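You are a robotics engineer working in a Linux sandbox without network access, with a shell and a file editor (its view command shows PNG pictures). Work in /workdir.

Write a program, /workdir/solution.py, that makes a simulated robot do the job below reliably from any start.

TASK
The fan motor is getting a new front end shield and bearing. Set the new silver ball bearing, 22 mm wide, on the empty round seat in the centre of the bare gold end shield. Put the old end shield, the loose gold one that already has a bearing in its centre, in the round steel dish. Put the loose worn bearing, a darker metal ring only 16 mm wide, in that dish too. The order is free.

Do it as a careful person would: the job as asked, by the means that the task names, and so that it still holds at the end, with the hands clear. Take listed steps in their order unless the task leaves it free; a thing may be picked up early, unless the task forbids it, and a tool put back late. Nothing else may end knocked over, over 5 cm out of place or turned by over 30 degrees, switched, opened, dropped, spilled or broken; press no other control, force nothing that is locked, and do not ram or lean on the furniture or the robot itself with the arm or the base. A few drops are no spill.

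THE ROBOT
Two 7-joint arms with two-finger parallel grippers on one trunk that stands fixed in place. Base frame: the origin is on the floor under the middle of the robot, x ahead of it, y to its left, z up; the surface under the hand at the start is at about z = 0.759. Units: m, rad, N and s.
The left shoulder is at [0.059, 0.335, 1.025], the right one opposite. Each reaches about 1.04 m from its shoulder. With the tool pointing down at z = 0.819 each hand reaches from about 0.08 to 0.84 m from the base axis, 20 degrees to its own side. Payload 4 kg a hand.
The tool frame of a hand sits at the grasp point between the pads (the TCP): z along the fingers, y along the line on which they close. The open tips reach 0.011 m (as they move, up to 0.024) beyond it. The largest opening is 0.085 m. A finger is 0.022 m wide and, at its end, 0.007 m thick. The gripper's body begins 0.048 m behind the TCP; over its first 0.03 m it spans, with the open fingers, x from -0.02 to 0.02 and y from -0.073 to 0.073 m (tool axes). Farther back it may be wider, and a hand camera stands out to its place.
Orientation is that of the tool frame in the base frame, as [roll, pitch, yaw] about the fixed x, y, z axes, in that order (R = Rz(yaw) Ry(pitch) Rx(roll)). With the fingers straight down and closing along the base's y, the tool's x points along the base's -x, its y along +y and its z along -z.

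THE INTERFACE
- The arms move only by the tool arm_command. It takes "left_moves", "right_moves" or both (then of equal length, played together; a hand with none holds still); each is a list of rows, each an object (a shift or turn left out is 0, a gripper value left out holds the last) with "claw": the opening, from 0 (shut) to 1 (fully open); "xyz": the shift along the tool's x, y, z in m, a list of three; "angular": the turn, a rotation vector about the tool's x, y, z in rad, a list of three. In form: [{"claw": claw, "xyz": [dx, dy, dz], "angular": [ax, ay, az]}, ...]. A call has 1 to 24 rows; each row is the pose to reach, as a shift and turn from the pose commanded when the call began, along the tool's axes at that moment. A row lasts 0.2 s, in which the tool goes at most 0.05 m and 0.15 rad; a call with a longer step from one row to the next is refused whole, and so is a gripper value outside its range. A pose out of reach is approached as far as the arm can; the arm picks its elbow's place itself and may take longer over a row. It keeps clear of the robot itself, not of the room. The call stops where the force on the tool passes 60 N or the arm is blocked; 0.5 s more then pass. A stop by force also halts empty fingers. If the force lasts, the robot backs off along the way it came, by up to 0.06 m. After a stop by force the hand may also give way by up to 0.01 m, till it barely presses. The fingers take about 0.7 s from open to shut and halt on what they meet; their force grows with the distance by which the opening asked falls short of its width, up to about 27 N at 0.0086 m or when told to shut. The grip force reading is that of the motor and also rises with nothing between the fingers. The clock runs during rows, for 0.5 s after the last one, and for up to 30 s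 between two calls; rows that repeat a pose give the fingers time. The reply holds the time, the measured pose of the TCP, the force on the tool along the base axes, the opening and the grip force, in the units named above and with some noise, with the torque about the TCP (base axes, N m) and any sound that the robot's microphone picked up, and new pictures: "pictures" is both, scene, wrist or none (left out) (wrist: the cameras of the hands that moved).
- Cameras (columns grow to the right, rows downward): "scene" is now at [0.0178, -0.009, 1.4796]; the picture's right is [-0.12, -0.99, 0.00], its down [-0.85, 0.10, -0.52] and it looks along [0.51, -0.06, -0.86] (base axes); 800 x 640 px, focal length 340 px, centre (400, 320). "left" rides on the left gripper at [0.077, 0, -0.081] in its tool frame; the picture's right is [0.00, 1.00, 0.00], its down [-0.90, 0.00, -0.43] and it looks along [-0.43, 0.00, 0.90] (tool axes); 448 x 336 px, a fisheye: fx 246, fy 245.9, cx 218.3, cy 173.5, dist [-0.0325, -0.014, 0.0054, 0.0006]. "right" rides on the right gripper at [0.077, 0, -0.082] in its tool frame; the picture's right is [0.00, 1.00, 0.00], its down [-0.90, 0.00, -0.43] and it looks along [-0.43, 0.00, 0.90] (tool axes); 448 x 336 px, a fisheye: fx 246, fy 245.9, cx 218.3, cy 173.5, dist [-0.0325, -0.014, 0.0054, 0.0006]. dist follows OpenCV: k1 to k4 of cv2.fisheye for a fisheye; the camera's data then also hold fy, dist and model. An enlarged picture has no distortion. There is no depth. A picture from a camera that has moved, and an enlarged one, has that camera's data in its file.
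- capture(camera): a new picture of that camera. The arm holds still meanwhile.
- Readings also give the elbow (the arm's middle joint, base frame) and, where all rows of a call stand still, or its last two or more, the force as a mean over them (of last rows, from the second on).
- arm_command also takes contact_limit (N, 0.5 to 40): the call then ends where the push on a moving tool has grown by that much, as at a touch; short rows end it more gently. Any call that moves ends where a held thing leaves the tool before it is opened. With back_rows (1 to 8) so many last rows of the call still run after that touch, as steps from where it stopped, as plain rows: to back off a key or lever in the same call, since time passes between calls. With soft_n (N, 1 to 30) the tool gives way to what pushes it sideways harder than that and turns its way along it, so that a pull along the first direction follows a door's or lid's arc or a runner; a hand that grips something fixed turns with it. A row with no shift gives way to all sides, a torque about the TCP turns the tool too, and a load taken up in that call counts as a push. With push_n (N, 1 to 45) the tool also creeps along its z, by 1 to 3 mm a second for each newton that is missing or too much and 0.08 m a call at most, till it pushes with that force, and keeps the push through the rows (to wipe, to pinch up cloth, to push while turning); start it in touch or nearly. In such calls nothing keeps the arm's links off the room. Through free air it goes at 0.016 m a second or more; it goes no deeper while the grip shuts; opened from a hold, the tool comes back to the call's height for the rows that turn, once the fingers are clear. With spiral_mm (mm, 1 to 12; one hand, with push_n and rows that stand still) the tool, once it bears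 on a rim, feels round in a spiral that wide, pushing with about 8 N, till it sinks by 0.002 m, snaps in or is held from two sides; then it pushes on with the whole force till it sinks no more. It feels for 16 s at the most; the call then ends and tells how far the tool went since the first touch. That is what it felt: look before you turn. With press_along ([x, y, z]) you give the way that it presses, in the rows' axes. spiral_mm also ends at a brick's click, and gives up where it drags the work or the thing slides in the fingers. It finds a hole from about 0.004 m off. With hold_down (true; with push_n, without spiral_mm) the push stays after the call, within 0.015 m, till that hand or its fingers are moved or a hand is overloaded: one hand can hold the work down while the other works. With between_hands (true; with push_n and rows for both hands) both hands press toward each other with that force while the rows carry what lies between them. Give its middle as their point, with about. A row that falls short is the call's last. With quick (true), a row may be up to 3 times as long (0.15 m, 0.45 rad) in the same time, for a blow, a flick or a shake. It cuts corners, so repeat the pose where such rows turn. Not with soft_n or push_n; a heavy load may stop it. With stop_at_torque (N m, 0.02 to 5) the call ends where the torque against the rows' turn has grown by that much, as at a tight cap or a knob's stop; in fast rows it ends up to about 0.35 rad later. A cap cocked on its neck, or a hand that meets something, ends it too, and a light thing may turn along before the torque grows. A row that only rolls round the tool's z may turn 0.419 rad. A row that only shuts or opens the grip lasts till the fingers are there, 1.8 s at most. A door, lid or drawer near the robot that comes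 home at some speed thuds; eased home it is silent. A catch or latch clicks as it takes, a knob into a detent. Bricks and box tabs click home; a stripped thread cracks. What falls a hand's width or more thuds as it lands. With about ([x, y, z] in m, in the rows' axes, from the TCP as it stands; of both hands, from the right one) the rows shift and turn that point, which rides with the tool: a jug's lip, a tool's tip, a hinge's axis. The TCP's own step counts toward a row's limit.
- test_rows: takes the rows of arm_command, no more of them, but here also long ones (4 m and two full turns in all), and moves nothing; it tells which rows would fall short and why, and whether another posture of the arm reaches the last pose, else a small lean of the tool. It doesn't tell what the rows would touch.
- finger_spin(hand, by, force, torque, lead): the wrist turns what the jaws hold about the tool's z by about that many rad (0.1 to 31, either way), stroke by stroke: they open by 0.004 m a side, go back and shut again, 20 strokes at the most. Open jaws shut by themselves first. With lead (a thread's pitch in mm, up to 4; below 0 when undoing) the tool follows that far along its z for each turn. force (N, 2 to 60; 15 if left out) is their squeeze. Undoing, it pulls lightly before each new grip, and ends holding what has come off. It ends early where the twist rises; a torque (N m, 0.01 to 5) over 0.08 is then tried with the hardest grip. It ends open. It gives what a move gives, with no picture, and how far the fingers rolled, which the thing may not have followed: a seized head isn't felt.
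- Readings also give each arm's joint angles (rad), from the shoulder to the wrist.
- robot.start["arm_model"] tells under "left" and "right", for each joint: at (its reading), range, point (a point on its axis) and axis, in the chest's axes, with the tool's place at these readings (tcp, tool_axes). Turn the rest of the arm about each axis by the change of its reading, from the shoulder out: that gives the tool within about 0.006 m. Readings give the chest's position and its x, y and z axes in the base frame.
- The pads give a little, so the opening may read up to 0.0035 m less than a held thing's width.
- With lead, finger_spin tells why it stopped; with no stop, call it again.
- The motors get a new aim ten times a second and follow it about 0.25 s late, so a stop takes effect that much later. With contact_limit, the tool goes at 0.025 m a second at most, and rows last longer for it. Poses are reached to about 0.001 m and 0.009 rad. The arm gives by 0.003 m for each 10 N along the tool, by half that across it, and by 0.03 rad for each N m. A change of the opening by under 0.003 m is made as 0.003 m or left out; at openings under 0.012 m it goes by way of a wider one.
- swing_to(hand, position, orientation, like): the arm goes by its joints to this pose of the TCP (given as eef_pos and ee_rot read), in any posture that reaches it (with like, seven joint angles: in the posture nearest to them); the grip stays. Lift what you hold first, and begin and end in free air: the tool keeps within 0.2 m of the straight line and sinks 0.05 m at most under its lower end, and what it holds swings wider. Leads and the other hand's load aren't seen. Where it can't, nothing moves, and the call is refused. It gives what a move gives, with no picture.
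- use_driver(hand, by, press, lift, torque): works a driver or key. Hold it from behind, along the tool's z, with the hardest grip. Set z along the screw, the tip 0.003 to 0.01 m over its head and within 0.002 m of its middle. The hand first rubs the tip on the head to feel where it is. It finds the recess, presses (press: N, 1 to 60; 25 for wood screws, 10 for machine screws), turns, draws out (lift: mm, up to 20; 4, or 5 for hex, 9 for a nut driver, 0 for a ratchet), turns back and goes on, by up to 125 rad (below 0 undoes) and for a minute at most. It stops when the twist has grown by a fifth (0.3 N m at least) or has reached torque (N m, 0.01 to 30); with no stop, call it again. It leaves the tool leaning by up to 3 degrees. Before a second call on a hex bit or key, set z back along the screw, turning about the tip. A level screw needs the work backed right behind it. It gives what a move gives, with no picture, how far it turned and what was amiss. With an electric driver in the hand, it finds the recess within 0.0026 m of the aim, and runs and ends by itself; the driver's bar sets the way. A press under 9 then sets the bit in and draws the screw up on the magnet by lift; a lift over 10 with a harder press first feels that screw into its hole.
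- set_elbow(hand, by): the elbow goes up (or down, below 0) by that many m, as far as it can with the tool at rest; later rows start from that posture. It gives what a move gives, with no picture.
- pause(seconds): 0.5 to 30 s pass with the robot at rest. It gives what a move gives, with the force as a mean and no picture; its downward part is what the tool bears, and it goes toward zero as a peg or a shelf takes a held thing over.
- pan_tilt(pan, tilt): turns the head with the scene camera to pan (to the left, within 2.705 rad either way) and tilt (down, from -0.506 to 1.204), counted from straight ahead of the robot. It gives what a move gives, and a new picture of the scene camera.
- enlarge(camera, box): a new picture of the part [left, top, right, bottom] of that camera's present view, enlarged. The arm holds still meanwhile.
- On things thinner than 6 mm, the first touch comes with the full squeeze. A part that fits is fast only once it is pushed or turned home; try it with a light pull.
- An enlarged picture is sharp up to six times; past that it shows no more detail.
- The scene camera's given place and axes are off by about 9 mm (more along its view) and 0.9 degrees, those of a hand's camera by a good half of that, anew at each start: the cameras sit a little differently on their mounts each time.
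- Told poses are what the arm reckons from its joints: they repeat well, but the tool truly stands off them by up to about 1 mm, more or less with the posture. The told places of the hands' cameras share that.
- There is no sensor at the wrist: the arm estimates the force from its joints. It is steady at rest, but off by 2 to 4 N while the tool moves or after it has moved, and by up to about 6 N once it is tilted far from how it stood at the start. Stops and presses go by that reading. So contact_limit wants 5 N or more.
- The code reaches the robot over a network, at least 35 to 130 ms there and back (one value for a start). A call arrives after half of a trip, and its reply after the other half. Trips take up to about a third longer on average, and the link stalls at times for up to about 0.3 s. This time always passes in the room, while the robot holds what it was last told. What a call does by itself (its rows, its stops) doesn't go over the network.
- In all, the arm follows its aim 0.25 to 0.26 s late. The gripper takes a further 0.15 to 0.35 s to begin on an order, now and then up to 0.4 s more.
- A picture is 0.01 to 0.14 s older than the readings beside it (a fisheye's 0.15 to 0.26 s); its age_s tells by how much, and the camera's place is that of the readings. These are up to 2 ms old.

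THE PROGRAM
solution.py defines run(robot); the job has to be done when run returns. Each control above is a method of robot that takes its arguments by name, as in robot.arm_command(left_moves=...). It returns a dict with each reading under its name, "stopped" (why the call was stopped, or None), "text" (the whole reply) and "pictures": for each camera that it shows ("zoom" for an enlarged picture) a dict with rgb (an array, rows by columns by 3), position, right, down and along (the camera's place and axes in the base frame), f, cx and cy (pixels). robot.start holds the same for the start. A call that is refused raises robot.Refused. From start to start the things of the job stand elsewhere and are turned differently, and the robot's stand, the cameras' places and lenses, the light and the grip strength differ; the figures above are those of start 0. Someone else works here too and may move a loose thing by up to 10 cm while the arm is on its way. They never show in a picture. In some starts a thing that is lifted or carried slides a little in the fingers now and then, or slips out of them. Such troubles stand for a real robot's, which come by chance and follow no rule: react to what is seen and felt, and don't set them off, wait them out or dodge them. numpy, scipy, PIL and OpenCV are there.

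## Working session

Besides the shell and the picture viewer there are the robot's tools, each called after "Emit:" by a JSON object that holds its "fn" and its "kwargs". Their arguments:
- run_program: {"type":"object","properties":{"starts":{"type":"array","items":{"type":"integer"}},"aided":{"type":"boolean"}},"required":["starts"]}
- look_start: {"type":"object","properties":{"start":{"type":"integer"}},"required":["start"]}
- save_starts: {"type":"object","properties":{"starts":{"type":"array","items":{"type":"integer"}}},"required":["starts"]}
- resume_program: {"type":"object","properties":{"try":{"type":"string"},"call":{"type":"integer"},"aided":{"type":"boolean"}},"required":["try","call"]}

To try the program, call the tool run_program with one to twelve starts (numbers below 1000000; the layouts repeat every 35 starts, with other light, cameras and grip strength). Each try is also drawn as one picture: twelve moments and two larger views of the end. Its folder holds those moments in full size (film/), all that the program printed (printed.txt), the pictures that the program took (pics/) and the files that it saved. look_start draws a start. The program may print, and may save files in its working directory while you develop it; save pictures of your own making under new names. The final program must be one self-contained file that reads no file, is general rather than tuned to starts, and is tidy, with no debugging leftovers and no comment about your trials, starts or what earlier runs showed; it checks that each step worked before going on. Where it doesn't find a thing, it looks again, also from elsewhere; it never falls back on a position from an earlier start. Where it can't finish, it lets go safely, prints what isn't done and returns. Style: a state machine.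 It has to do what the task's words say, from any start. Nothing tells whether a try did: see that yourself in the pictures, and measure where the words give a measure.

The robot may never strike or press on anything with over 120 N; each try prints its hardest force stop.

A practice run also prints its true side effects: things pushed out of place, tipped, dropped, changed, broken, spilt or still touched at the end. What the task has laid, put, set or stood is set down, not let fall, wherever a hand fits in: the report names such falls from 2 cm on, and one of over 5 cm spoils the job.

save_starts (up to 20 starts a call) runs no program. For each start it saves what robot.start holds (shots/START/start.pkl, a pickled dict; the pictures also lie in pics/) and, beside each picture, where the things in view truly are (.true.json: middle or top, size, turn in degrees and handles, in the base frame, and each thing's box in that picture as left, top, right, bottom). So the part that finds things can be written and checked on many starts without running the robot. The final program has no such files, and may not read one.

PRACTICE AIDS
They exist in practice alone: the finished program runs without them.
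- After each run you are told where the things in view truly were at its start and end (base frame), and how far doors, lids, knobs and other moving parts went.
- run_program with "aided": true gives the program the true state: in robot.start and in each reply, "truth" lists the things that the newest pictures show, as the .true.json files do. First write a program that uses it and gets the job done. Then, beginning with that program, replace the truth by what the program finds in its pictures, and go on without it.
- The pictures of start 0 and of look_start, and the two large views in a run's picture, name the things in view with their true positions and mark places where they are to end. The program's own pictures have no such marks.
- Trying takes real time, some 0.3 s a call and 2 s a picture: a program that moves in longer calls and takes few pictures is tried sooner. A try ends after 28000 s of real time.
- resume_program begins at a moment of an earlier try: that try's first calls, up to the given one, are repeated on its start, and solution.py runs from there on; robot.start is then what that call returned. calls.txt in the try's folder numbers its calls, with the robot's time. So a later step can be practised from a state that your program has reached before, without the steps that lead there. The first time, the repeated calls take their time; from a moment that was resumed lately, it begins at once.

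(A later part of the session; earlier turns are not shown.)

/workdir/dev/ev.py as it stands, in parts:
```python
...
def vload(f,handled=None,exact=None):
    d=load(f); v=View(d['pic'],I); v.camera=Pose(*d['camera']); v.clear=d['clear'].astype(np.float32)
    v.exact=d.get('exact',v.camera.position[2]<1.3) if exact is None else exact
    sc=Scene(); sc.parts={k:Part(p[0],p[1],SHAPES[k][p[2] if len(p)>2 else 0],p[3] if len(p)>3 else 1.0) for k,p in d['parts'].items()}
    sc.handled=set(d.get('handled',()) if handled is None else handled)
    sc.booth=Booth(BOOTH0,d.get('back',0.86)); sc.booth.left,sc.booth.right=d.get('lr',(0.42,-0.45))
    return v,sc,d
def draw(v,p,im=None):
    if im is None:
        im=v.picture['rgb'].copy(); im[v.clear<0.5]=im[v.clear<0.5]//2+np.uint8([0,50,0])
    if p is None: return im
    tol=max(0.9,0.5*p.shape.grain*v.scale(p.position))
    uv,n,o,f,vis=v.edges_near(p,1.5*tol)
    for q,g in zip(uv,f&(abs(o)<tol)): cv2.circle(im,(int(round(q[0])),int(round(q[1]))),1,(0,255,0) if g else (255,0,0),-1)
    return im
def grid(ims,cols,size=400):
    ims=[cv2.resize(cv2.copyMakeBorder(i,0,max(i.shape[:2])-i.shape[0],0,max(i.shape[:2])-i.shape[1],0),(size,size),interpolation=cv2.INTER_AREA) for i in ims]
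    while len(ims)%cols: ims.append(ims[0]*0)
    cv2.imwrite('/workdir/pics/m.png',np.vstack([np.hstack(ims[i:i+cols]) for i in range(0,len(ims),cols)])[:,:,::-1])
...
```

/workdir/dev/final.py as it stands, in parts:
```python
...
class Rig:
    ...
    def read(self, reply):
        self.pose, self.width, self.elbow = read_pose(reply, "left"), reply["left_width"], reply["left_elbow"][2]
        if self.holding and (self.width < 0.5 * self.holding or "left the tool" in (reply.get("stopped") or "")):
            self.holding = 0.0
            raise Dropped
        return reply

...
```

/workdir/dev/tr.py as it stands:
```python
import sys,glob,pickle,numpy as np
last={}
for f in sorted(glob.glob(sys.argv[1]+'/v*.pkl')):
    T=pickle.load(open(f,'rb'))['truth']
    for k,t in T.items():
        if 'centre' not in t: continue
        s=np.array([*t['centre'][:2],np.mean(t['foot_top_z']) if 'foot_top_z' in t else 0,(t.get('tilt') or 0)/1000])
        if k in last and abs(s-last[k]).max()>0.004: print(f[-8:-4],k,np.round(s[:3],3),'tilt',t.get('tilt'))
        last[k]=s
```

Emit:
{"fn": "run_program", "kwargs": {"starts": [26,12,13,11], "aided": true}}

```text
start 26: the program ran to its end; ended at 237 s after 142 calls; force stops 0; side effects: none; picture: runs/015_start26/film.png
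truly, at the start (base frame, m): steel parts dish middle [0.615, -0.17, 0.781], turned -90.0 degrees; front end shield middle [0.74, 0.051, 0.772], turned -38.0 degrees; dish top [0.615, -0.17, 0.774], turned -90.0 degrees; new ball bearing middle [0.601, 0.134, 0.763], turned 23.0 degrees; bearing seat top [0.589, 0.041, 0.767], turned -110.0 degrees; bare end shield middle [0.589, 0.041, 0.772], turned -110.0 degrees; left front guard clip middle [0.748, 0.242, 0.838], turned to 90.0 degrees (shut 0.0, open 90.0); plain yoke clamp middle [0.668, -0.071, 0.763], turned 22.0 degrees
truly, at the end (base frame, m): worn bearing middle [0.644, -0.196, 0.777], turned -150.0 degrees; steel parts dish middle [0.615, -0.17, 0.781], turned -90.0 degrees; front end shield middle [0.607, -0.163, 0.786], turned -42.0 degrees; dish top [0.615, -0.17, 0.774], turned -90.0 degrees; new ball bearing middle [0.589, 0.04, 0.771], turned 18.0 degrees; bearing seat top [0.589, 0.04, 0.767], turned -110.0 degrees; meter switch middle [0.616, -0.56, 0.782], turned to 0.0 degrees (shut 0.0, open 90.0)
truly, parts that move: left front guard clip turns from 0 (shut) to 90 (open) degrees: 90 at the start, 90 to 90 on the way, 90 at the end; meter switch turns from 0 (shut) to 90 (open) degrees: 0 at the start, 0 to 0 on the way, 0 at the end; right front guard clip turns from 0 (shut) to 90 (open) degrees: 90 at the start, 90 to 90 on the way, 90 at the end; rotor shaft turns from 0 (shut) to 360 (open) degrees: 0 at the start, 0 to 0 on the way, 0 at the end
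cal:Non gra:wor gra:old gra:new Dropped(grasp#99) gra:new t237 seat off 0.2

start 12: the program ran to its end; ended at 1132 s after 404 calls; force stops 1, the hardest at 65 N; side effects: front shield tipped; clamp was pushed out of place; motor screw was pushed out of place; picture: runs/015_start12/film.png
truly, at the start (base frame, m): steel parts dish middle [0.715, -0.17, 0.781], turned -90.0 degrees; front end shield middle [0.84, 0.051, 0.772], turned -38.0 degrees; dish top [0.715, -0.17, 0.774], turned -90.0 degrees; new ball bearing middle [0.71, 0.13, 0.763], turned -90.0 degrees; bearing seat top [0.695, 0.03, 0.767], turned -90.0 degrees
truly, at the end (base frame, m): steel parts dish middle [0.715, -0.17, 0.781], turned -90.0 degrees; front end shield middle [0.76, -0.087, 0.794], turned -5.0 degrees; dish top [0.715, -0.17, 0.774], turned -90.0 degrees; new ball bearing middle [0.693, 0.032, 0.771], turned -14.0 degrees; bearing seat top [0.693, 0.032, 0.767], turned -94.0 degrees
truly, parts that move: right front guard clip turns from 0 (shut) to 90 (open) degrees: 90 at the start, 90 to 90 on the way, 90 at the end; rotor shaft turns from 0 (shut) to 360 (open) degrees: 0 at the start, 0 to 0 on the way, 0 at the end; meter switch turns from 0 (shut) to 90 (open) degrees: 0 at the start, 0 to 0 on the way, 0 at the end; left front guard clip turns from 0 (shut) to 90 (open) degrees: 90 at the start, 90 to 90 on the way, 90 at the end
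Not done: the old end shield isn't seen in its place in the dish: too many steps.
cal:Non gra:wor gra:old [inj 0.092] Dropped(carry#69) gra:old Missing(inspect#96) sea:old gra:old Missing(inspect#144) sea:old Blocked(inspect#175) Blocked(inspect#177) gra:old Blocked(grasp#185) gra:old gra:new Dropped(carry#213) gra:new Missing(inspect#255) sea:old Blocked(search#263) Blocked(inspect#265) Missing(inspect#269) sea:old Blocked(search#343) Blocked(inspect#345) Blocked(inspect#347) Blocked(inspect#349) Blocked(inspect#351) Blocked(inspect#353) Blocked(inspect#355) Blocked(inspect#357) Blocked(inspect#359) Blocked(inspect#361) Blocked(inspect#363) Blocked(inspect#365) Blocked(inspect#367) Blocked(inspect#369) Blocked(inspect#371) t1132 seat off 0.2

start 13: the program ran to its end; ended at 505 s after 269 calls; force stops 0; side effects: front shield tipped; picture: runs/015_start13/film.png
truly, at the start (base frame, m): worn bearing middle [0.727, 0.142, 0.763], turned -90.0 degrees; steel parts dish middle [0.615, -0.17, 0.781], turned -90.0 degrees; front end shield middle [0.74, 0.051, 0.772], turned -38.0 degrees; dish top [0.615, -0.17, 0.774], turned -90.0 degrees; new ball bearing middle [0.609, 0.112, 0.763], turned -168.0 degrees; bearing seat top [0.595, 0.03, 0.767], turned -90.0 degrees; plain yoke clamp middle [0.668, -0.071, 0.763], turned 22.0 degrees; steel-bushed yoke clamp middle [0.732, -0.304, 0.763], turned -40.0 degrees; bare end shield middle [0.595, 0.03, 0.772], turned -90.0 degrees; cross-head screwdriver middle [0.805, -0.222, 0.771], turned 43.0 degrees; left front guard clip middle [0.748, 0.242, 0.838], turned to 90.0 degrees (shut 0.0, open 90.0); green motor lead middle [0.816, -0.154, 0.768]; base cap middle [0.826, -0.271, 0.764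], turned -90.0 degrees; meter switch middle [0.616, -0.56, 0.782], turned to 0.0 degrees (shut 0.0, open 90.0)
truly, at the end (base frame, m): worn bearing middle [0.644, -0.198, 0.777], turned -147.0 degrees; steel parts dish middle [0.615, -0.171, 0.781], turned -91.0 degrees; front end shield middle [0.542, -0.038, 0.772], turned 147.0 degrees; dish top [0.615, -0.171, 0.774], turned -91.0 degrees; new ball bearing middle [0.594, 0.03, 0.771], turned -175.0 degrees; bearing seat top [0.594, 0.03, 0.767], turned -90.0 degrees; meter switch middle [0.616, -0.56, 0.782], turned to 0.0 degrees (shut 0.0, open 90.0)
truly, parts that move: left front guard clip turns from 0 (shut) to 90 (open) degrees: 90 at the start, 90 to 90 on the way, 90 at the end; meter switch turns from 0 (shut) to 90 (open) degrees: 0 at the start, 0 to 0 on the way, 0 at the end; right front guard clip turns from 0 (shut) to 90 (open) degrees: 90 at the start, 90 to 90 on the way, 90 at the end; rotor shaft turns from 0 (shut) to 360 (open) degrees: 0 at the start, 0 to 0 on the way, 0 at the end
Not done: the old end shield isn't seen in its place in the dish: it could not be taken or would not stay.
cal:Non gra:wor gra:old Dropped(grasp#63) gra:old [inj 0.058] Dropped(carry#78) gra:old lay:old gra:old lay:old Dropped(lay_aside#111) Missing(inspect#122) sea:old gra:old Blocked(grasp#135) Blocked(inspect#138) Blocked(inspect#141) gra:old Blocked(grasp#151) Blocked(inspect#154) Blocked(inspect#157) gra:old Blocked(grasp#167) Blocked(inspect#170) Blocked(inspect#173) gra:old Blocked(grasp#183) gra:old Blocked(grasp#193) Blocked(inspect#196) gra:old Blocked(grasp#206) Blocked(inspect#209) Blocked(inspect#212) gra:new t505 seat off 0.1

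start 11: the program ran to its end; ended at 299 s after 163 calls; force stops 0; side effects: none; picture: runs/015_start11/film.png
truly, at the start (base frame, m): worn bearing middle [0.727, 0.142, 0.763], turned -90.0 degrees; steel parts dish middle [0.627, -0.24, 0.781], turned 1.0 degrees; front end shield middle [0.74, 0.051, 0.772], turned -38.0 degrees; dish top [0.627, -0.24, 0.774], turned 1.0 degrees; new ball bearing middle [0.564, 0.148, 0.763], turned 1.0 degrees; bearing seat top [0.595, 0.03, 0.767], turned -90.0 degrees; plain yoke clamp middle [0.668, -0.071, 0.763], turned 22.0 degrees; steel-bushed yoke clamp middle [0.732, -0.304, 0.763], turned -40.0 degrees; bare end shield middle [0.595, 0.03, 0.772], turned -90.0 degrees; cross-head screwdriver middle [0.805, -0.222, 0.771], turned 43.0 degrees; left front guard clip middle [0.748, 0.242, 0.838], turned to 90.0 degrees (shut 0.0, open 90.0); meter switch middle [0.616, -0.56, 0.782], turned to 0.0 degrees (shut 0.0, open 90.0); green motor lead middle [0.816, -0.154, 0.768]; base cap middle [0.826, -0.271, 0.764], turned -90.0 degrees
truly, at the end (base frame, m): worn bearing middle [0.651, -0.276, 0.777], turned -149.0 degrees; steel parts dish middle [0.627, -0.24, 0.781], turned 1.0 degrees; front end shield middle [0.621, -0.232, 0.786], turned -45.0 degrees; dish top [0.627, -0.24, 0.774], turned 1.0 degrees; new ball bearing middle [0.595, 0.031, 0.771], turned -10.0 degrees; bearing seat top [0.595, 0.031, 0.767], turned -90.0 degrees; meter switch middle [0.616, -0.56, 0.782], turned to 0.0 degrees (shut 0.0, open 90.0)
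truly, parts that move: left front guard clip turns from 0 (shut) to 90 (open) degrees: 90 at the start, 90 to 90 on the way, 90 at the end; meter switch turns from 0 (shut) to 90 (open) degrees: 0 at the start, 0 to 0 on the way, 0 at the end; right front guard clip turns from 0 (shut) to 90 (open) degrees: 90 at the start, 90 to 90 on the way, 90 at the end; rotor shaft turns from 0 (shut) to 360 (open) degrees: 0 at the start, 0 to 0 on the way, 0 at the end
cal:Non gra:wor Dropped(set_down#41) gra:wor Dropped(carry#65) gra:old [inj 0.105] Dropped(carry#85) gra:old gra:new t298 seat off 0.0
```

```bash
cd /workdir && awk '/INJECTED/{f=1} f' runs/015_start13/log.txt | cut -c1-210 | head -130
```

```text
   INJECTED drop old end shield 0.058 [ 0.624  -0.1143  0.815 ]
   #78 t168.6 arm 14  [ 0.6214 -0.1122  0.8435] rot [-0.58 -0.72] w 0.0229 f [-1. -1. -0.] q6 0.36 el [0.36 0.21 1.3 ] 
   !! Dropped ()
== RECOVER old end shield t169 #78
   #79 t169.6 arm 1  [ 0.6218 -0.1116  0.8535] rot [-0.58 -0.72] w 0.0229 f [-0. -1. -1.] q6 0.38 el [0.36 0.21 1.3 ] 
== CHOOSE old end shield t170 #79
== INSPECT old end shield t170 #79
   #80 t171.4 arm 6  [ 0.5898 -0.1459  0.9241] rot [-0.45 -0.74] w 0.0853 f [-2.  1.  1.] q6 0.80 el [0.35 0.21 1.31] 
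   view v082 left [ 0.616 -0.17   0.802] 0.114
   see dish [ 0.6163 -0.17    0.76  ] q0.97 sl0 err [1.3 0.  0. ] tilt 0
   view v084 left [ 0.625 -0.115  0.784] 0.07
   see old end shield
   #85 t181.2 arm 4  [ 0.5966 -0.0934  0.8958] rot [-0.45 -0.67] w 0.0853 f [-1.  0.  1.] q6 0.67 el [0.34 0.23 1.32] 
   view v087 left [ 0.625 -0.115  0.784] 0.115
   see old end shield [ 0.6011 -0.1791  0.774 ] q0.60B sl0 err [ 0.1 -0.1  0. ] tilt 180
== GRASP old end shield t182 #87
   grasp plan old end shield w 0.070 cost 70.0 open 0.080 [ 0.6042 -0.1821  0.8015] tilt 13 az -44
   #88 t194.3 arm 5  [ 0.5994 -0.1774  0.8721] rot [-0.22 -0.76] w 0.0803 f [-0.  1.  0.] q6 1.21 el [0.38 0.13 1.22] 
   #89 t196.8 arm 9 8 [ 0.6001 -0.1768  0.8317] rot [-0.22 -0.76] w 0.0803 f [-2. -0.  0.] q6 1.13 el [0.39 0.13 1.2 ] 
   #90 t200.4 arm 11 8 [ 0.6042 -0.1819  0.8019] rot [-0.22 -0.76] w 0.08 f [1. 2. 3.] q6 1.10 el [0.39 0.12 1.18] 
   #91 t202.3 arm 3  [ 0.6026 -0.1824  0.8004] rot [-0.22 -0.77] w 0.0693 f [-2.  1.  2.] q6 1.10 el [0.39 0.12 1.18] 
   #92 t203.7 arm 4  [ 0.5961 -0.1757  0.8433] rot [-0.22 -0.77] w 0.0693 f [-1.  1.  1.] q6 1.15 el [0.38 0.13 1.21] 
== LAY_ASIDE old end shield t204 #92
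   release plan old end shield cost 8.8 open 0.080 [ 0.4625 -0.2288  0.7875] tilt 13 az -54
   #93 t206.4 arm 9  [ 0.4627 -0.2292  0.8426] rot [-0.22 -0.95] w 0.0693 f [-1.  0.  1.] q6 1.01 el [0.34 0.11 1.25] 
   #94 t209.2 arm 10 8 [ 0.4622 -0.2288  0.7956] rot [-0.22 -0.95] w 0.0693 f [-1. -1. -1.] q6 0.92 el [0.35 0.1  1.23] 
   #95 t211.7 arm 11 6 [ 0.4624 -0.2292  0.7855] rot [-0.22 -0.95] w 0.0693 f [-0.  1.  2.] q6 0.90 el [0.35 0.1  1.23] stopped in row 9 (left hand): the force on the tool changed by as much as was asked; the c
   #96 t213.3 arm 3  [ 0.4624 -0.2292  0.7855] rot [-0.22 -0.95] w 0.0803 f [0. 1. 1.] q6 0.90 el [0.35 0.1  1.23] 
   #97 t214.8 arm 4  [ 0.462  -0.2293  0.825 ] rot [-0.22 -0.95] w 0.0803 f [-1.  0.  0.] q6 0.97 el [0.34 0.11 1.24] 
== CHOOSE old end shield t215 #97
== INSPECT old end shield t215 #97
   #98 t217.6 arm 11  [ 0.5898 -0.145   0.9251] rot [-0.45 -0.73] w 0.0853 f [-2.  0.  2.] q6 0.79 el [0.34 0.2  1.31] 
   view v100 left [ 0.616 -0.17   0.802] 0.114
   see dish [ 0.6164 -0.1706  0.76  ] q0.98 sl0 err [1.4 0.4 0. ] tilt 0
   #101 t222.2 arm 9  [ 0.4403 -0.1965  0.8932] rot [-0.45 -0.95] w 0.0853 f [-2. -0.  1.] q6 0.60 el [0.3  0.17 1.34] 
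   view v103 left [ 0.46  -0.226  0.782] 0.115
   see old end shield [ 0.4615 -0.2273  0.76  ] q0.83B sl0 err [ 0.5 -0.3  1. ] tilt 180
== GRASP old end shield t223 #103
   grasp plan old end shield w 0.070 cost 22.5 open 0.085 [ 0.4557 -0.2189  0.7809] tilt 61 az -55
   #104 t228.7 arm 10  [ 0.4354 -0.1895  0.8505] rot [-1.06 -0.96] w 0.0853 f [-2. -1.  1.] q6 -0.93 el [0.14 0.01 1.28] 
   #105 t230.9 arm 8 8 [ 0.4361 -0.1909  0.8111] rot [-1.06 -0.97] w 0.0853 f [-2.  0.  2.] q6 -1.01 el [ 0.15 -0.02  1.24] 
   #106 t234.8 arm 16 8 [ 0.4561 -0.2183  0.7809] rot [-1.06 -0.97] w 0.0853 f [-1.  0.  1.] q6 -0.96 el [ 0.16 -0.03  1.21] 
   #107 t235.6 arm 1  [ 0.4557 -0.2186  0.781 ] rot [-1.06 -0.94] w 0.0853 f [-1.  1.  2.] q6 -0.97 el [ 0.16 -0.03  1.21] 
   #108 t237.5 arm 3  [ 0.4557 -0.2185  0.7811] rot [-1.06 -0.94] w 0.0693 f [-2.  1.  2.] q6 -0.97 el [ 0.16 -0.03  1.21] 
   #109 t239.1 arm 5  [ 0.455  -0.2187  0.8367] rot [-1.06 -0.94] w 0.0693 f [-2. -1.  0.] q6 -0.87 el [ 0.15 -0.    1.26] 
== LAY_ASIDE old end shield t239 #109
   release plan old end shield cost 14.2 open 0.080 [ 0.4561 -0.1059  0.8052] tilt -29 az -116
   #110 t244.7 arm 24  [ 0.448  -0.1433  0.8689] rot [-0.07 -1.63] w 0.0693 f [-1.  0.  0.] q6 -1.22 el [0.2  0.03 1.28] 
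   #111 t248.4 arm 14  [ 0.4569 -0.1064  0.8713] rot [ 0.52 -2.03] w 0.0545 f [-1.  1.  1.] q6 -1.56 el [ 0.14 -0.05  1.18] stopped in row 14 (left hand): the held thing left the tool; the commanded pose is now
   !! Dropped ()
== RECOVER old end shield t248 #111
   #112 t249.3 arm 1  [ 0.4562 -0.1065  0.8815] rot [ 0.52 -2.03] w 0.0 f [-2.  1.  0.] q6 -1.58 el [ 0.15 -0.05  1.19] 
== CHOOSE old end shield t249 #112
== INSPECT old end shield t249 #112
   #113 t253.8 arm 19  [ 0.5907 -0.1459  0.9248] rot [-0.45 -0.73] w 0.0853 f [-3.  1.  0.] q6 -0.99 el [0.19 0.01 1.27] 
   view v115 left [ 0.616 -0.171  0.802] 0.114
   see dish [ 0.6168 -0.1713  0.76  ] q0.99 sl0 err [ 1.8 -0.3  0. ] tilt 0
   #116 t257.5 arm 8  [ 0.4364 -0.0709  0.8947] rot [-0.45 -0.82] w 0.0853 f [-0. -1.  1.] q6 -0.67 el [0.09 0.07 1.36] 
   view v118 left [ 0.461 -0.098  0.784] 0.115
   see old end shield
   #119 t273.8 arm 9  [ 0.4263 -0.091   0.8944] rot [-0.45 -0.22] w 0.0853 f [-1.  0.  1.] q6 -1.23 el [-0.02 -0.06  1.15] 
   view v122 left [ 0.461 -0.098  0.784] 0.115
   see old end shield
   !! Missing ('old end shield',)
== SEARCH old end shield t276 #122
   #123 t288.6 arm 8  [ 0.4835 -0.0251  0.9533] rot [-0.45 -0.7 ] w 0.0853 f [-1. -1.  0.] q6 -1.31 el [ 0.08 -0.03  1.25] 
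   view v125 left [ 0.511 -0.048  0.76 ] 0.135
   see old end shield [ 0.5435 -0.0382  0.76  ] q0.92B sl0 err [ 1.5 -0.2  0. ] tilt 180
   #126 t294.4 arm 5  [ 0.5151 -0.0159  0.8946] rot [-0.45 -0.66] w 0.0853 f [-0.  0.  0.] q6 -1.24 el [ 0.12 -0.04  1.21] 
   view v128 left [ 0.544 -0.038  0.784] 0.085
   see old end shield [ 0.5431 -0.0384  0.76  ] q0.79B sl0 err [ 1.1 -0.4  0. ] tilt 180
== CHOOSE old end shield t296 #128
== INSPECT old end shield t296 #128
   #129 t299.9 arm 8  [ 0.5907 -0.1476  0.9235] rot [-0.44 -0.74] w 0.0853 f [-1. -0. -0.] q6 -1.32 el [ 0.18 -0.04  1.18] 
   view v131 left [ 0.617 -0.171  0.802] 0.114
   see dish [ 0.6168 -0.1712  0.76  ] q0.99 sl0 err [ 1.8 -0.2  0. ] tilt 0
   #132 t303.7 arm 8  [ 0.5149 -0.016   0.8948] rot [-0.46 -0.66] w 0.0853 f [-1.  0.  2.] q6 -1.24 el [ 0.12 -0.04  1.22] 
   view v134 left [ 0.543 -0.038  0.784] 0.085
   see old end shield [ 0.5433 -0.0382  0.76  ] q0.79B sl0 err [ 1.3 -0.2  0. ] tilt 180
== GRASP old end shield t305 #134
   grasp plan old end shield w 0.070 cost 12.4 open 0.085 [ 0.5446 -0.0362  0.7828] tilt -25 az 58
   #135 t309.8 arm 22  [ 0.5329 -0.0207  0.894 ] rot [-0.02  0.15] w 0.0853 f [-2. -0.  0.] q6 -1.74 el [ 0.22 -0.04  1.15] 
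   !! Blocked ()
== RECOVER old end shield t310 #135
   #136 t310.8 arm 1  [ 0.5316 -0.0215  0.9041] rot [-0.03  0.14] w 0.0853 f [-1.  1.  0.] q6 -1.76 el [ 0.22 -0.04  1.15] 
== CHOOSE old end shield t312 #137
== INSPECT old end shield t312 #137
   #138 t312.6 arm 12  [ 0.5314 -0.0216  0.9042] rot [-0.02  0.14] w 0.0853 f [-2.  1.  0.] q6 -1.76 el [ 0.22 -0.04  1.15] 
   !! Blocked ()
== RECOVER old end shield t313 #138
   #139 t313.6 arm 1  [ 0.5296 -0.0228  0.9138] rot [-0.03  0.13] w 0.0853 f [-2.  2.  0.] q6 -1.77 el [ 0.21 -0.04  1.16] 
== CHOOSE old end shield t314 #140
== INSPECT old end shield t314 #140
   #141 t315.4 arm 12  [ 0.5302 -0.021   0.9196] rot [-0.03  0.13] w 0.0853 f [-1.  1.  0.] q6 -1.82 el [ 0.22 -0.04  1.15] 
   !! Blocked ()
== RECOVER old end shield t315 #141
   #142 t316.4 arm 1  [ 0.5287 -0.0218  0.9293] rot [-0.03  0.12] w 0.0853 f [-1.  1. -0.] q6 -1.80 el [ 0.22 -0.04  1.16] 
== CHOOSE old end shield t317 #143
== INSPECT old end shield t317 #143
   #144 t320.4 arm 12  [ 0.5891 -0.1411  0.9236] rot [-0.5  -0.73] w 0.0853 f [-2. -0.  0.] q6 -1.46 el [ 0.17 -0.06  1.12] 
   view v147 left [ 0.617 -0.171  0.802] 0.114
   see dish [ 0.6166 -0.1713  0.76  ] q0.99 sl0 err [ 1.6 -0.3  0. ] tilt 0
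   #148 t326.2 arm 7  [ 0.5151 -0.0155  0.8954] rot [-0.45 -0.66] w 0.0853 f [-2.  0. -0.] q6 -0.75 el [0.14 0.06 1.33] 
   view v150 left [ 0.543 -0.038  0.784] 0.085
   see old end shield [ 0.5433 -0.0384  0.76  ] q0.79B sl0 err [ 1.3 -0.4  0. ] tilt 180
== GRASP old end shield t327 #150
   grasp plan old end shield w 0.070 cost 12.4 open 0.085 [ 0.5445 -0.0364  0.7828] tilt -25 az 58
   #151 t332.3 arm 22  [ 0.5326 -0.0204  0.895 ] rot [-0.02  0.15] w 0.0853 f [-1. -0.  0.] q6 -1.81 el [ 0.22 -0.04  1.13] 
   !! Blocked ()
== RECOVER old end shield t332 #151
   #152 t333.3 arm 1  [ 0.53   -0.0215  0.9046] rot [-0.02  0.14] w 0.0853 f [-0.  1.  0.] q6 -1.92 el [ 0.23 -0.05  1.1 ] 
== CHOOSE old end shield t334 #153
== INSPECT old end shield t334 #153
   #154 t335.1 arm 12  [ 0.53   -0.0217  0.9048] rot [-0.02  0.14] w 0.0853 f [-0.  0.  0.] q6 -1.92 el [ 0.23 -0.05  1.11] 
   !! Blocked ()
== RECOVER old end shield t335 #154
   #155 t336.7 arm 1  [ 0.5308 -0.0209  0.9145] rot [-0.02  0.14] w 0.0853 f [-0. -0.  1.] q6 -1.83 el [ 0.22 -0.04  1.14] 
== CHOOSE old end shield t338 #156
== INSPECT old end shield t338 #156
   #157 t339.3 arm 12  [ 0.5286 -0.0222  0.9168] rot [-0.02  0.13] w 0.0853 f [-0.  0.  2.] q6 -1.82 el [ 0.22 -0.04  1.15] 
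   !! Blocked ()
== RECOVER old end shield t339 #157
   #158 t340.3 arm 1  [ 0.5267 -0.0235  0.926 ] rot [-0.02  0.12] w 0.0853 f [-1.  1.  2.] q6 -1.79 el [ 0.21 -0.04  1.16] 
== CHOOSE old end shield t341 #159
== INSPECT old end shield t341 #159
   #160 t344.4 arm 12  [ 0.5843 -0.1384  0.9207] rot [-0.55 -0.72] w 0.0853 f [-2.  1.  3.] q6 -1.43 el [ 0.16 -0.07  1.12] 
   view v163 left [ 0.617 -0.171  0.802] 0.114
   see dish [ 0.6165 -0.1713  0.76  ] q0.99 sl0 err [ 1.5 -0.3  0. ] tilt 0
   #164 t350.1 arm 7  [ 0.5152 -0.0162  0.8947] rot [-0.46 -0.66] w 0.0853 f [-1.  0.  1.] q6 -0.80 el [0.13 0.04 1.32] 
   view v166 left [ 0.543 -0.038  0.784] 0.085
```

```bash
cd /workdir && awk '/INJECTED/{f=1} f' runs/015_start12/log.txt | cut -c1-200 | sed 's/stopped in row/STOP/; s/(left hand): the force on the tool changed by as much as was asked.*//' | head -150; python3 dev/tr.py runs/015_start12 | head -40; for r in 013_start22 013_start32 013_start7 015_start26 015_start11; do grep -o "q6 [-0-9.]*" runs/$r/log.txt | awk '{print $2}' | sort -g | head -3 | tr '\n' ' '; echo; done
```

```text
   INJECTED drop old end shield 0.092 [ 0.7483 -0.0847  0.815 ]
   #69 t145.5 arm 14  [ 0.7461 -0.0801  0.8462] rot [-0.65 -0.67] w 0.0087 f [-0.  2.  2.] q6 0.40 el [0.4  0.21 1.25] 
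   !! Dropped ()
== RECOVER old end shield t146 #69
   #70 t146.3 arm 1  [ 0.744  -0.081   0.8511] rot [-0.64 -0.66] w 0.0084 f [-3. -0. -1.] q6 0.42 el [0.4  0.22 1.25] 
== CHOOSE old end shield t146 #70
== INSPECT old end shield t146 #70
   #71 t148.4 arm 7  [ 0.6876 -0.1497  0.9257] rot [-0.45 -0.65] w 0.0853 f [-1.  0.  2.] q6 0.96 el [0.37 0.16 1.25] 
   view v073 left [ 0.715 -0.17   0.802] 0.114
   see dish [ 0.7152 -0.1697  0.76  ] q0.90 sl0 err [ 0.2  0.3 -0. ] tilt 0
   #74 t151.8 arm 7  [ 0.7213 -0.0659  0.8948] rot [-0.45 -0.55] w 0.0853 f [-1.  2.  1.] q6 0.83 el [0.38 0.2  1.27] 
   view v076 left [ 0.751 -0.083  0.784] 0.115
   see old end shield
   #77 t165.2 arm 9  [ 0.7163 -0.0863  0.895 ] rot [-0.45  0.06] w 0.0853 f [-2. -1.  0.] q6 1.07 el [0.35 0.11 1.23] 
   view v079 left [ 0.751 -0.083  0.784] 0.115
   see old end shield [ 0.6741 -0.1434  0.774 ] q0.65E sl0 err [-85.9 -56.4  -8.5] tilt 57
== GRASP old end shield t166 #79
   grasp plan old end shield w 0.070 cost 55.3 open 0.085 [ 0.6762 -0.1439  0.8229] tilt 19 az -14
   #80 t178.4 arm 6  [ 0.6646 -0.1405  0.899 ] rot [-0.34 -0.24] w 0.0853 f [-2.  2.  2.] q6 1.14 el [0.35 0.11 1.24] 
   #81 t180.8 arm 9 8 [ 0.6637 -0.1408  0.8581] rot [-0.34 -0.24] w 0.0853 f [-0. -1.  2.] q6 1.04 el [0.35 0.11 1.23] 
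   #82 t184.1 arm 13 8 [ 0.6764 -0.1444  0.8228] rot [-0.34 -0.24] w 0.0853 f [-2.  1.  1.] q6 1.02 el [0.37 0.1  1.2 ] 
   #83 t186.2 arm 3  [ 0.6762 -0.1448  0.8237] rot [-0.34 -0.24] w 0.0 f [-2.  1.  1.] q6 1.02 el [0.37 0.1  1.2 ] 
   #84 t188.2 arm 3  [ 0.6762 -0.1448  0.8238] rot [-0.34 -0.24] w 0.0847 f [-2.  1.  1.] q6 1.02 el [0.37 0.1  1.2 ] 
   #85 t190.2 arm 6  [ 0.6637 -0.1405  0.8988] rot [-0.34 -0.24] w 0.0847 f [-2.  0.  2.] q6 1.14 el [0.35 0.11 1.24] 
== INSPECT old end shield t190 #85
   #86 t192.3 arm 7  [ 0.6871 -0.1486  0.9242] rot [-0.45 -0.65] w 0.0847 f [-1.  0. -2.] q6 0.96 el [0.37 0.16 1.26] 
   view v088 left [ 0.715 -0.17   0.802] 0.114
   see dish [ 0.7153 -0.1698  0.76  ] q0.93 sl0 err [ 0.3  0.2 -0. ] tilt 0
   view v090 left [ 0.674 -0.143  0.844] 0.063
   see old end shield
   #91 t201.3 arm 4  [ 0.6464 -0.122   0.9529] rot [-0.45 -0.66] w 0.0847 f [-2. -1.  0.] q6 0.87 el [0.34 0.19 1.31] 
   view v093 left [ 0.674 -0.143  0.844] 0.078
   see old end shield
   #94 t211.2 arm 8  [ 0.6401 -0.1425  0.9521] rot [-0.46 -0.07] w 0.0847 f [-2.  0.  3.] q6 1.09 el [0.3  0.1  1.28] 
   view v096 left [ 0.674 -0.143  0.844] 0.078
   see old end shield
   !! Missing ('old end shield',)
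== SEARCH old end shield t212 #96
   #97 t221.0 arm 8  [ 0.6946 -0.074   0.9529] rot [-0.45 -0.57] w 0.0847 f [-1.  0. -0.] q6 0.90 el [0.35 0.21 1.3 ] 
   view v099 left [ 0.724 -0.093  0.76 ] 0.135
   see old end shield [ 0.718  -0.1924  0.774 ] q0.47E sl0 err [ -42.  -105.4   -8.5] tilt 57
   #100 t234.8 arm 6  [ 0.6859 -0.1683  0.9499] rot [-0.49 -0.67] w 0.0847 f [-2.  0.  1.] q6 0.96 el [0.36 0.15 1.26] 
   view v102 left [ 0.718 -0.192  0.844] 0.078
   see old end shield
   #103 t243.3 arm 3  [ 0.6889 -0.1662  0.9509] rot [-0.5  -0.68] w 0.0847 f [-1. -1. -0.] q6 0.95 el [0.36 0.15 1.26] 
   view v105 left [ 0.724 -0.193  0.76 ] 0.135
   see old end shield
   #106 t259.5 arm 7  [ 0.5969 -0.0724  0.9525] rot [-0.46 -0.65] w 0.0847 f [-2.  1. -1.] q6 0.71 el [0.3  0.23 1.36] 
   view v108 left [ 0.624 -0.093  0.76 ] 0.135
   see old end shield [ 0.6314 -0.027   0.76  ] q0.53E sl0 err [-128.6   60.   -22.5] tilt 57 [ 0.6315 -0.0964  0.76  ] q0.52E sl0 err [-128.5   -9.4  -22.5] tilt 57
   #109 t273.6 arm 5  [ 0.6026 -0.0092  0.9379] rot [-0.45 -0.56] w 0.0847 f [-2.  1. -1.] q6 0.62 el [0.29 0.25 1.37] 
   view v111 left [ 0.631 -0.027  0.83 ] 0.078
   see old end shield
   #112 t286.2 arm 5  [ 0.6034 -0.0751  0.9381] rot [-0.45 -0.65] w 0.0847 f [-2.  2. -1.] q6 0.71 el [0.31 0.22 1.35] 
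   view v114 left [ 0.632 -0.096  0.83 ] 0.078
   see old end shield
   #115 t297.8 arm 6  [ 0.5985 -0.1705  0.953 ] rot [-0.45 -0.74] w 0.0847 f [-1.  2. -0.] q6 0.87 el [0.32 0.17 1.31] 
   view v117 left [ 0.624 -0.193  0.76 ] 0.135
   see old end shield [ 0.6318 -0.2222  0.76  ] q0.58E sl0 err [-128.2 -135.2  -22.5] tilt 57 [ 0.6316 -0.2658  0.76  ] q0.54E sl0 err [-128.4 -178.8  -22.5] tilt 57
   #118 t314.2 arm 3  [ 0.6064 -0.1986  0.9393] rot [-0.45 -0.78] w 0.0847 f [-1.  2.  0.] q6 0.90 el [0.33 0.15 1.29] 
   view v120 left [ 0.632 -0.222  0.83 ] 0.078
   see old end shield
   #121 t323.9 arm 4  [ 0.6074 -0.2413  0.9379] rot [-0.45 -0.81] w 0.0847 f [-0. -0. -1.] q6 0.99 el [0.34 0.11 1.26] 
   view v123 left [ 0.632 -0.266  0.83 ] 0.078
   see old end shield [ 0.6333 -0.2642  0.76  ] q0.61E sl0 err [-126.7 -177.2  -22.5] tilt 57
== CHOOSE old end shield t325 #123
== INSPECT old end shield t325 #123
   #124 t333.6 arm 7  [ 0.688  -0.1482  0.9251] rot [-0.45 -0.66] w 0.0847 f [-3. -0.  0.] q6 0.95 el [0.37 0.16 1.26] 
   view v126 left [ 0.715 -0.17   0.802] 0.114
   see dish [ 0.7152 -0.1698  0.76  ] q0.92 sl0 err [ 0.2  0.2 -0. ] tilt 0
   #127 t337.2 arm 7  [ 0.6092 -0.2403  0.9382] rot [-0.45 -0.8 ] w 0.0847 f [-1. -0.  1.] q6 0.99 el [0.34 0.11 1.26] 
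   view v129 left [ 0.633 -0.264  0.83 ] 0.078
   see old end shield [ 0.6337 -0.2643  0.76  ] q0.62E sl0 err [-126.3 -177.3  -22.5] tilt 57
== GRASP old end shield t338 #129
   grasp plan old end shield w 0.070 cost 58.3 open 0.085 [ 0.6294 -0.2643  0.8025] tilt 40 az -0
   #130 t348.9 arm 12  [ 0.5995 -0.2639  0.8793] rot [-0.7  -0.01] w 0.0847 f [-2.  1.  1.] q6 1.00 el [ 0.24 -0.01  1.2 ] 
   #131 t351.3 arm 9 8 [ 0.5983 -0.2643  0.8372] rot [-0.7 -0. ] w 0.0847 f [-2.  1. -0.] q6 0.92 el [ 0.24 -0.01  1.19] 
   #132 t355.2 arm 16 8 [ 0.6295 -0.2639  0.8028] rot [-0.7 -0. ] w 0.0847 f [-1.  1.  2.] q6 0.92 el [ 0.27 -0.02  1.15] 
   #133 t357.2 arm 3  [ 0.6293 -0.264   0.803 ] rot [-0.7 -0. ] w 0.0 f [-1.  1.  2.] q6 0.92 el [ 0.27 -0.02  1.15] 
   #134 t359.5 arm 3  [ 0.6293 -0.264   0.803 ] rot [-0.7 -0. ] w 0.0853 f [-1.  1.  2.] q6 0.92 el [ 0.27 -0.02  1.15] 
   #135 t361.5 arm 7  [ 0.5992 -0.2645  0.8788] rot [-0.7  -0.01] w 0.0853 f [-2.  2. -0.] q6 1.00 el [ 0.24 -0.01  1.2 ] 
== INSPECT old end shield t362 #135
   #136 t364.2 arm 10  [ 0.6872 -0.148   0.9243] rot [-0.46 -0.65] w 0.0853 f [-2.  0.  0.] q6 0.94 el [0.36 0.16 1.26] 
   view v138 left [ 0.715 -0.17   0.802] 0.114
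   see dish [ 0.7153 -0.1698  0.76  ] q0.93 sl0 err [ 0.3  0.2 -0. ] tilt 0
   #139 t367.6 arm 6  [ 0.6091 -0.2399  0.9378] rot [-0.45 -0.81] w 0.0853 f [ 2.  0. -2.] q6 1.00 el [0.34 0.12 1.25] 
   view v141 left [ 0.634 -0.264  0.83 ] 0.078
   see old end shield
   #142 t379.6 arm 9  [ 0.5902 -0.2554  0.9341] rot [-0.55 -0.21] w 0.0853 f [-1.  1.  0.] q6 1.06 el [0.27 0.04 1.25] 
   view v144 left [ 0.634 -0.264  0.83 ] 0.078
   see old end shield
   !! Missing ('old end shield',)
== SEARCH old end shield t381 #144
   #145 t390.0 arm 8  [ 0.6504 -0.1852  0.9516] rot [-0.5  -0.72] w 0.0853 f [-0. -0.  0.] q6 0.88 el [0.34 0.15 1.28] 
   view v147 left [ 0.684 -0.214  0.76 ] 0.135
   see old end shield [ 0.6424 -0.1532  0.76  ] q0.52E sl0 err [-117.6  -66.2  -22.5] tilt 57 [ 0.758 -0.191  0.774] q0.50E sl0 err [  -2.  -104.    -8.5] tilt 57
   #148 t404.0 arm 5  [ 0.6141 -0.1328  0.9396] rot [-0.45 -0.7 ] w 0.0853 f [-1. -0.  1.] q6 0.80 el [0.33 0.19 1.32] 
   view v150 left [ 0.642 -0.153  0.83 ] 0.078
   see old end shield
   #151 t414.0 arm 6  [ 0.7173 -0.1605  0.9453] rot [-0.59 -0.64] w 0.0853 f [-3.  1.  1.] q6 0.78 el [0.36 0.16 1.26] 
   view v153 left [ 0.758 -0.191  0.844] 0.078
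   see old end shield
   #154 t424.0 arm 7  [ 0.6393 -0.2693  0.9449] rot [-0.6  -0.81] w 0.0853 f [-2.  2.  0.] q6 0.81 el [0.34 0.11 1.25] 
   view v156 left [ 0.684 -0.314  0.76 ] 0.135
   see old end shield [ 0.6378 -0.2663  0.76  ] q0.55E sl0 err [-122.2 -179.3  -22.5] tilt 57 [ 0.7571 -0.321   0.76  ] q0.50E sl0 err [  -2.9 -234.   -22.5] tilt 57
   #157 t437.9 arm 4  [ 0.6101 -0.2376  0.9362] rot [-0.5 -0.8] w 0.0853 f [-1.  1. -1.] q6 0.87 el [0.33 0.12 1.27] 
   view v159 left [ 0.638 -0.266  0.83 ] 0.078
   see old end shield
   #160 t448.9 arm 6  [ 0.7093 -0.2776  0.9237] rot [-0.75 -0.76] w 0.0853 f [-2.  1.  1.] q6 0.62 el [0.36 0.11 1.21] 
   view v162 left [ 0.757 -0.321  0.83 ] 0.078
   see old end shield
   #163 t458.8 arm 8  [ 0.5591 -0.1892  0.9523] rot [-0.45 -0.81] w 0.0853 f [-1.  0. -1.] q6 0.83 el [0.31 0.16 1.32] 
   view v165 left [ 0.584 -0.214  0.76 ] 0.135
   see old end shield
   #166 t474.6 arm 6  [ 0.5558 -0.2801  0.951 ] rot [-0.5  -0.89] w 0.0853 f [-1.  1.  0.] q6 0.91 el [0.31 0.11 1.28] 
   view v168 left [ 0.584 -0.314  0.76 ] 0.135
   see old end shield [ 0.6482 -0.4177  0.76  ] q0.56E sl0 err [-111.8 -330.7  -22.5] tilt 57 [ 0.6721 -0.3274  0.76  ] q0.51E sl0 err [ -87.9 -240.4  -22.5] tilt 57
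   #169 t492.9 arm 9  [ 0.604  -0.3023  0.9834] rot [-0.95 -1.2 ] w 0.0853 f [-2.  1. -1.] q6 0.31 el [0.39 0.21 1.26] 
   view v171 left [ 0.648 -0.418  0.83 ] 0.078
   see old end shield [ 0.6664 -0.4564  0.76  ] q0.69E sl0 err [ -93.6 -369.4  -22.5] tilt 57
== CHOOSE old end shield t494 #171
== INSPECT old end shield t494 #171
   #172 t502.9 arm 11  [ 0.6883 -0.1486  0.925 ] rot [-0.45 -0.66] w 0.0853 f [-2.  0.  2.] q6 0.95 el [0.37 0.16 1.25] 
   view v174 left [ 0.715 -0.17   0.802] 0.114
   see dish [ 0.7154 -0.1701  0.76  ] q0.92 sl0 err [ 0.4 -0.1 -0. ] tilt 0
   #175 t506.6 arm 16  [ 0.6864 -0.1475  1.0875] rot [-0.46 -0.66] w 0.0853 f [-1. -0.  0.] q6 1.58 el [0.36 0.11 1.22] 
   !! Blocked ()
== RECOVER old end shield t507 #175
   #176 t507.7 arm 1  [ 0.685  -0.1469  1.0968] rot [-0.47 -0.66] w 0.0853 f [-0.  2. -0.] q6 1.57 el [0.36 0.11 1.23] 
== CHOOSE old end shield t508 #176
== INSPECT old end shield t508 #176
   #177 t508.8 arm 8  [ 0.6849 -0.147   1.0964] rot [-0.47 -0.66] w 0.0853 f [-0.  2. -0.] q6 1.57 el [0.36 0.11 1.23] 
   !! Blocked ()
== RECOVER old end shield t509 #177
   #178 t509.8 arm 1  [ 0.6835 -0.1454  1.1045] rot [-0.47 -0.66] w 0.0853 f [-2.  2. -1.] q6 1.58 el [0.36 0.11 1.23] 
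== CHOOSE old end shield t510 #178
== INSPECT old end shield t510 #178
   #179 t512.2 arm 9  [ 0.684  -0.1459  0.9255] rot [-0.5  -0.66] w 0.0853 f [-1.  0.  2.] q6 0.83 el [0.36 0.16 1.27] 
   view v181 left [ 0.715 -0.17   0.802] 0.114
   see dish [ 0.7154 -0.1699  0.76  ] q0.94 sl0 err [ 0.4  0.1 -0. ] tilt 0
   #182 t517.3 arm 15  [ 0.6006 -0.2828  1.097 ] rot [-0.95 -1.22] w 0.0853 f [-2.  0. -1.] q6 0.54 el [0.35 0.22 1.31] 
   view v184 left [ 0.666 -0.456  0.83 ] 0.078
   see old end shield [ 0.6674 -0.4713  0.76  ] q0.73E sl0 err [ -92.6 -384.3  -22.5] tilt 57
== GRASP old end shield t518 #184
   grasp plan old end shield w 0.024 cost 242.2 open 0.039 [ 0.6582 -0.4482  0.8062] tilt 64 az -68
   #185 t527.2 arm 14  [ 0.6367 -0.3551  1.0871] rot [-1.02 -1.19] w 0.0551 f [-4. -1.  0.] q6 0.59 el [0.37 0.15 1.25] STOP 7 (left hand): the force on the tool passed its limit at 65 N (th
   !! Blocked ()
== RECOVER old end shield t527 #185
   #186 t528.0 arm 1  [ 0.634  -0.3511  1.0899] rot [-1.   -1.19] w 0.0481 f [-9. 11. -2.] q6 0.61 el [0.37 0.15 1.25] 
== CHOOSE old end shield t528 #186
v024 motor screw [ 0.769 -0.053  0.762] tilt 87
v040 worn bearing [ 0.746 -0.193  0.817] tilt 1
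v053 worn bearing [ 0.746 -0.193  0.777] tilt 0
v061 motor screw [0.944 0.054 0.762] tilt 87
v073 front end shield [ 0.76  -0.087  0.794] tilt 57
v073 motor screw [ 0.8   -0.022  0.763] tilt 87
v073 plain yoke clamp [ 0.805 -0.16   0.764] tilt 0
v217 new ball bearing [0.695 0.076 0.764] tilt 0
v229 new ball bearing [0.696 0.031 0.8  ] tilt 0
v239 new ball bearing [0.693 0.032 0.77 ] tilt 0
v318 motor screw [0.944 0.054 0.762] tilt 87
v324 motor screw [0.934 0.072 0.762] tilt 87
v327 motor screw [ 0.8   -0.022  0.763] tilt 87
0.13 0.13 0.13 
0.05 0.06 0.07 
0.13 0.13 0.15 
0.21 0.23 0.25 
-1.23 -1.23 -1.23 
```

```bash
cd /workdir && python3 - <<'E'
exec(open('/workdir/dev/ev.py').read())
ims=[]
for k in (76,79,123,171,184,73):
    v,sc,d=vload('runs/015_start12/v%03d.pkl'%k)
    ims.append(draw(v,None))
grid(ims,3,500)
E
grep -n "q6 -" runs/015_start11/log.txt | cut -c1-150 | head -8; grep -B3 -A3 "q6 0.0[0-9]" runs/013_start32/log.txt | cut -c1-150 | head -30
```

```text
71:   #48 t112.4 arm 10  [ 0.6406 -0.2598  0.8497] rot [-1.  -0.8] w 0.03 f [-2. -2. -0.] q6 -0.33 el [0.26 0.03 1.24] 
72:   #49 t114.8 arm 9 8 [ 0.6409 -0.258   0.8078] rot [-1.   -0.79] w 0.03 f [-1. -1.  1.] q6 -0.40 el [0.27 0.01 1.21] 
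75:   #52 t118.4 arm 7 8 [ 0.651  -0.2691  0.7971] rot [-1.  -0.8] w 0.03 f [ 0. -1.  0.] q6 -0.38 el [0.27 0.01 1.19] 
76:   #53 t120.3 arm 3  [ 0.651  -0.2691  0.7972] rot [-1.  -0.8] w 0.0156 f [ 1. -1.  0.] q6 -0.38 el [0.27 0.   1.19] 
77:   #54 t122.3 arm 7  [ 0.6064 -0.2237  0.8382] rot [-1.  -0.8] w 0.0156 f [ 0. -2. -0.] q6 -0.50 el [0.23 0.02 1.25] 
80:   #55 t126.6 arm 18  [ 0.6295 -0.2539  0.8371] rot [-1.01 -1.71] w 0.0156 f [2. 1. 3.] q6 -1.18 el [0.4  0.11 1.13] 
87:   #60 t134.8 arm 24  [ 0.6421 -0.2425  0.8387] rot [-1.02 -0.48] w 0.0152 f [-1. -2.  0.] q6 -0.20 el [ 0.19 -0.03  1.2 ] 
94:   #65 t148.1 arm 24  [ 0.6413 -0.2568  0.8384] rot [-1.03 -1.1 ] w 0.0 f [0. 0. 2.] q6 -0.55 el [0.35 0.1  1.23] stopped in row 24 (left hand): th
   see worn bearing [0.778  0.1922 0.76  ] q0.88 sl0 err [1.  0.2 0. ] tilt 0
== GRASP worn bearing t74 #27
   grasp plan worn bearing w 0.016 cost 9.2 open 0.030 [0.7702 0.1938 0.7866] tilt 37 az -11
   #28 t78.2 arm 4  [0.7268 0.2025 0.8468] rot [-0.64 -0.2 ] w 0.0296 f [ 0. -0.  1.] q6 0.09 el [0.35 0.29 1.33] 
   #29 t81.2 arm 12 8 [0.7611 0.1948 0.798 ] rot [-0.64 -0.19] w 0.0296 f [ 2. -1.  1.] q6 0.07 el [0.39 0.29 1.29] 
   view v031 left [0.778 0.192 0.766] 0.02
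   see worn bearing [0.7777 0.1918 0.76  ] q0.89 sl0 err [ 0.7 -0.2  0. ] tilt 0
   #32 t84.3 arm 6 8 [0.7697 0.1938 0.786 ] rot [-0.64 -0.19] w 0.0296 f [ 0. -1.  1.] q6 0.06 el [0.4  0.28 1.28] 
   #33 t85.1 arm 1  [0.7694 0.1928 0.7869] rot [-0.65 -0.2 ] w 0.0296 f [ 1. -1.  1.] q6 0.05 el [0.39 0.28 1.28] 
   #34 t86.0 arm 1  [0.7704 0.1936 0.7866] rot [-0.63 -0.19] w 0.0296 f [ 1. -0.  2.] q6 0.07 el [0.4  0.29 1.28] 
   #35 t87.8 arm 3  [0.7705 0.1938 0.7868] rot [-0.63 -0.19] w 0.0156 f [ 1. -0.  1.] q6 0.07 el [0.4  0.29 1.28] 
   #36 t89.7 arm 5  [0.7699 0.1933 0.8416] rot [-0.64 -0.19] w 0.0156 f [ 1. -2. -0.] q6 0.19 el [0.37 0.3  1.31] 
== CARRY worn bearing t90 #36
   release plan worn bearing cost 0.0 open 0.026 [ 0.6909 -0.1383  0.8006] tilt 37 az -37
```

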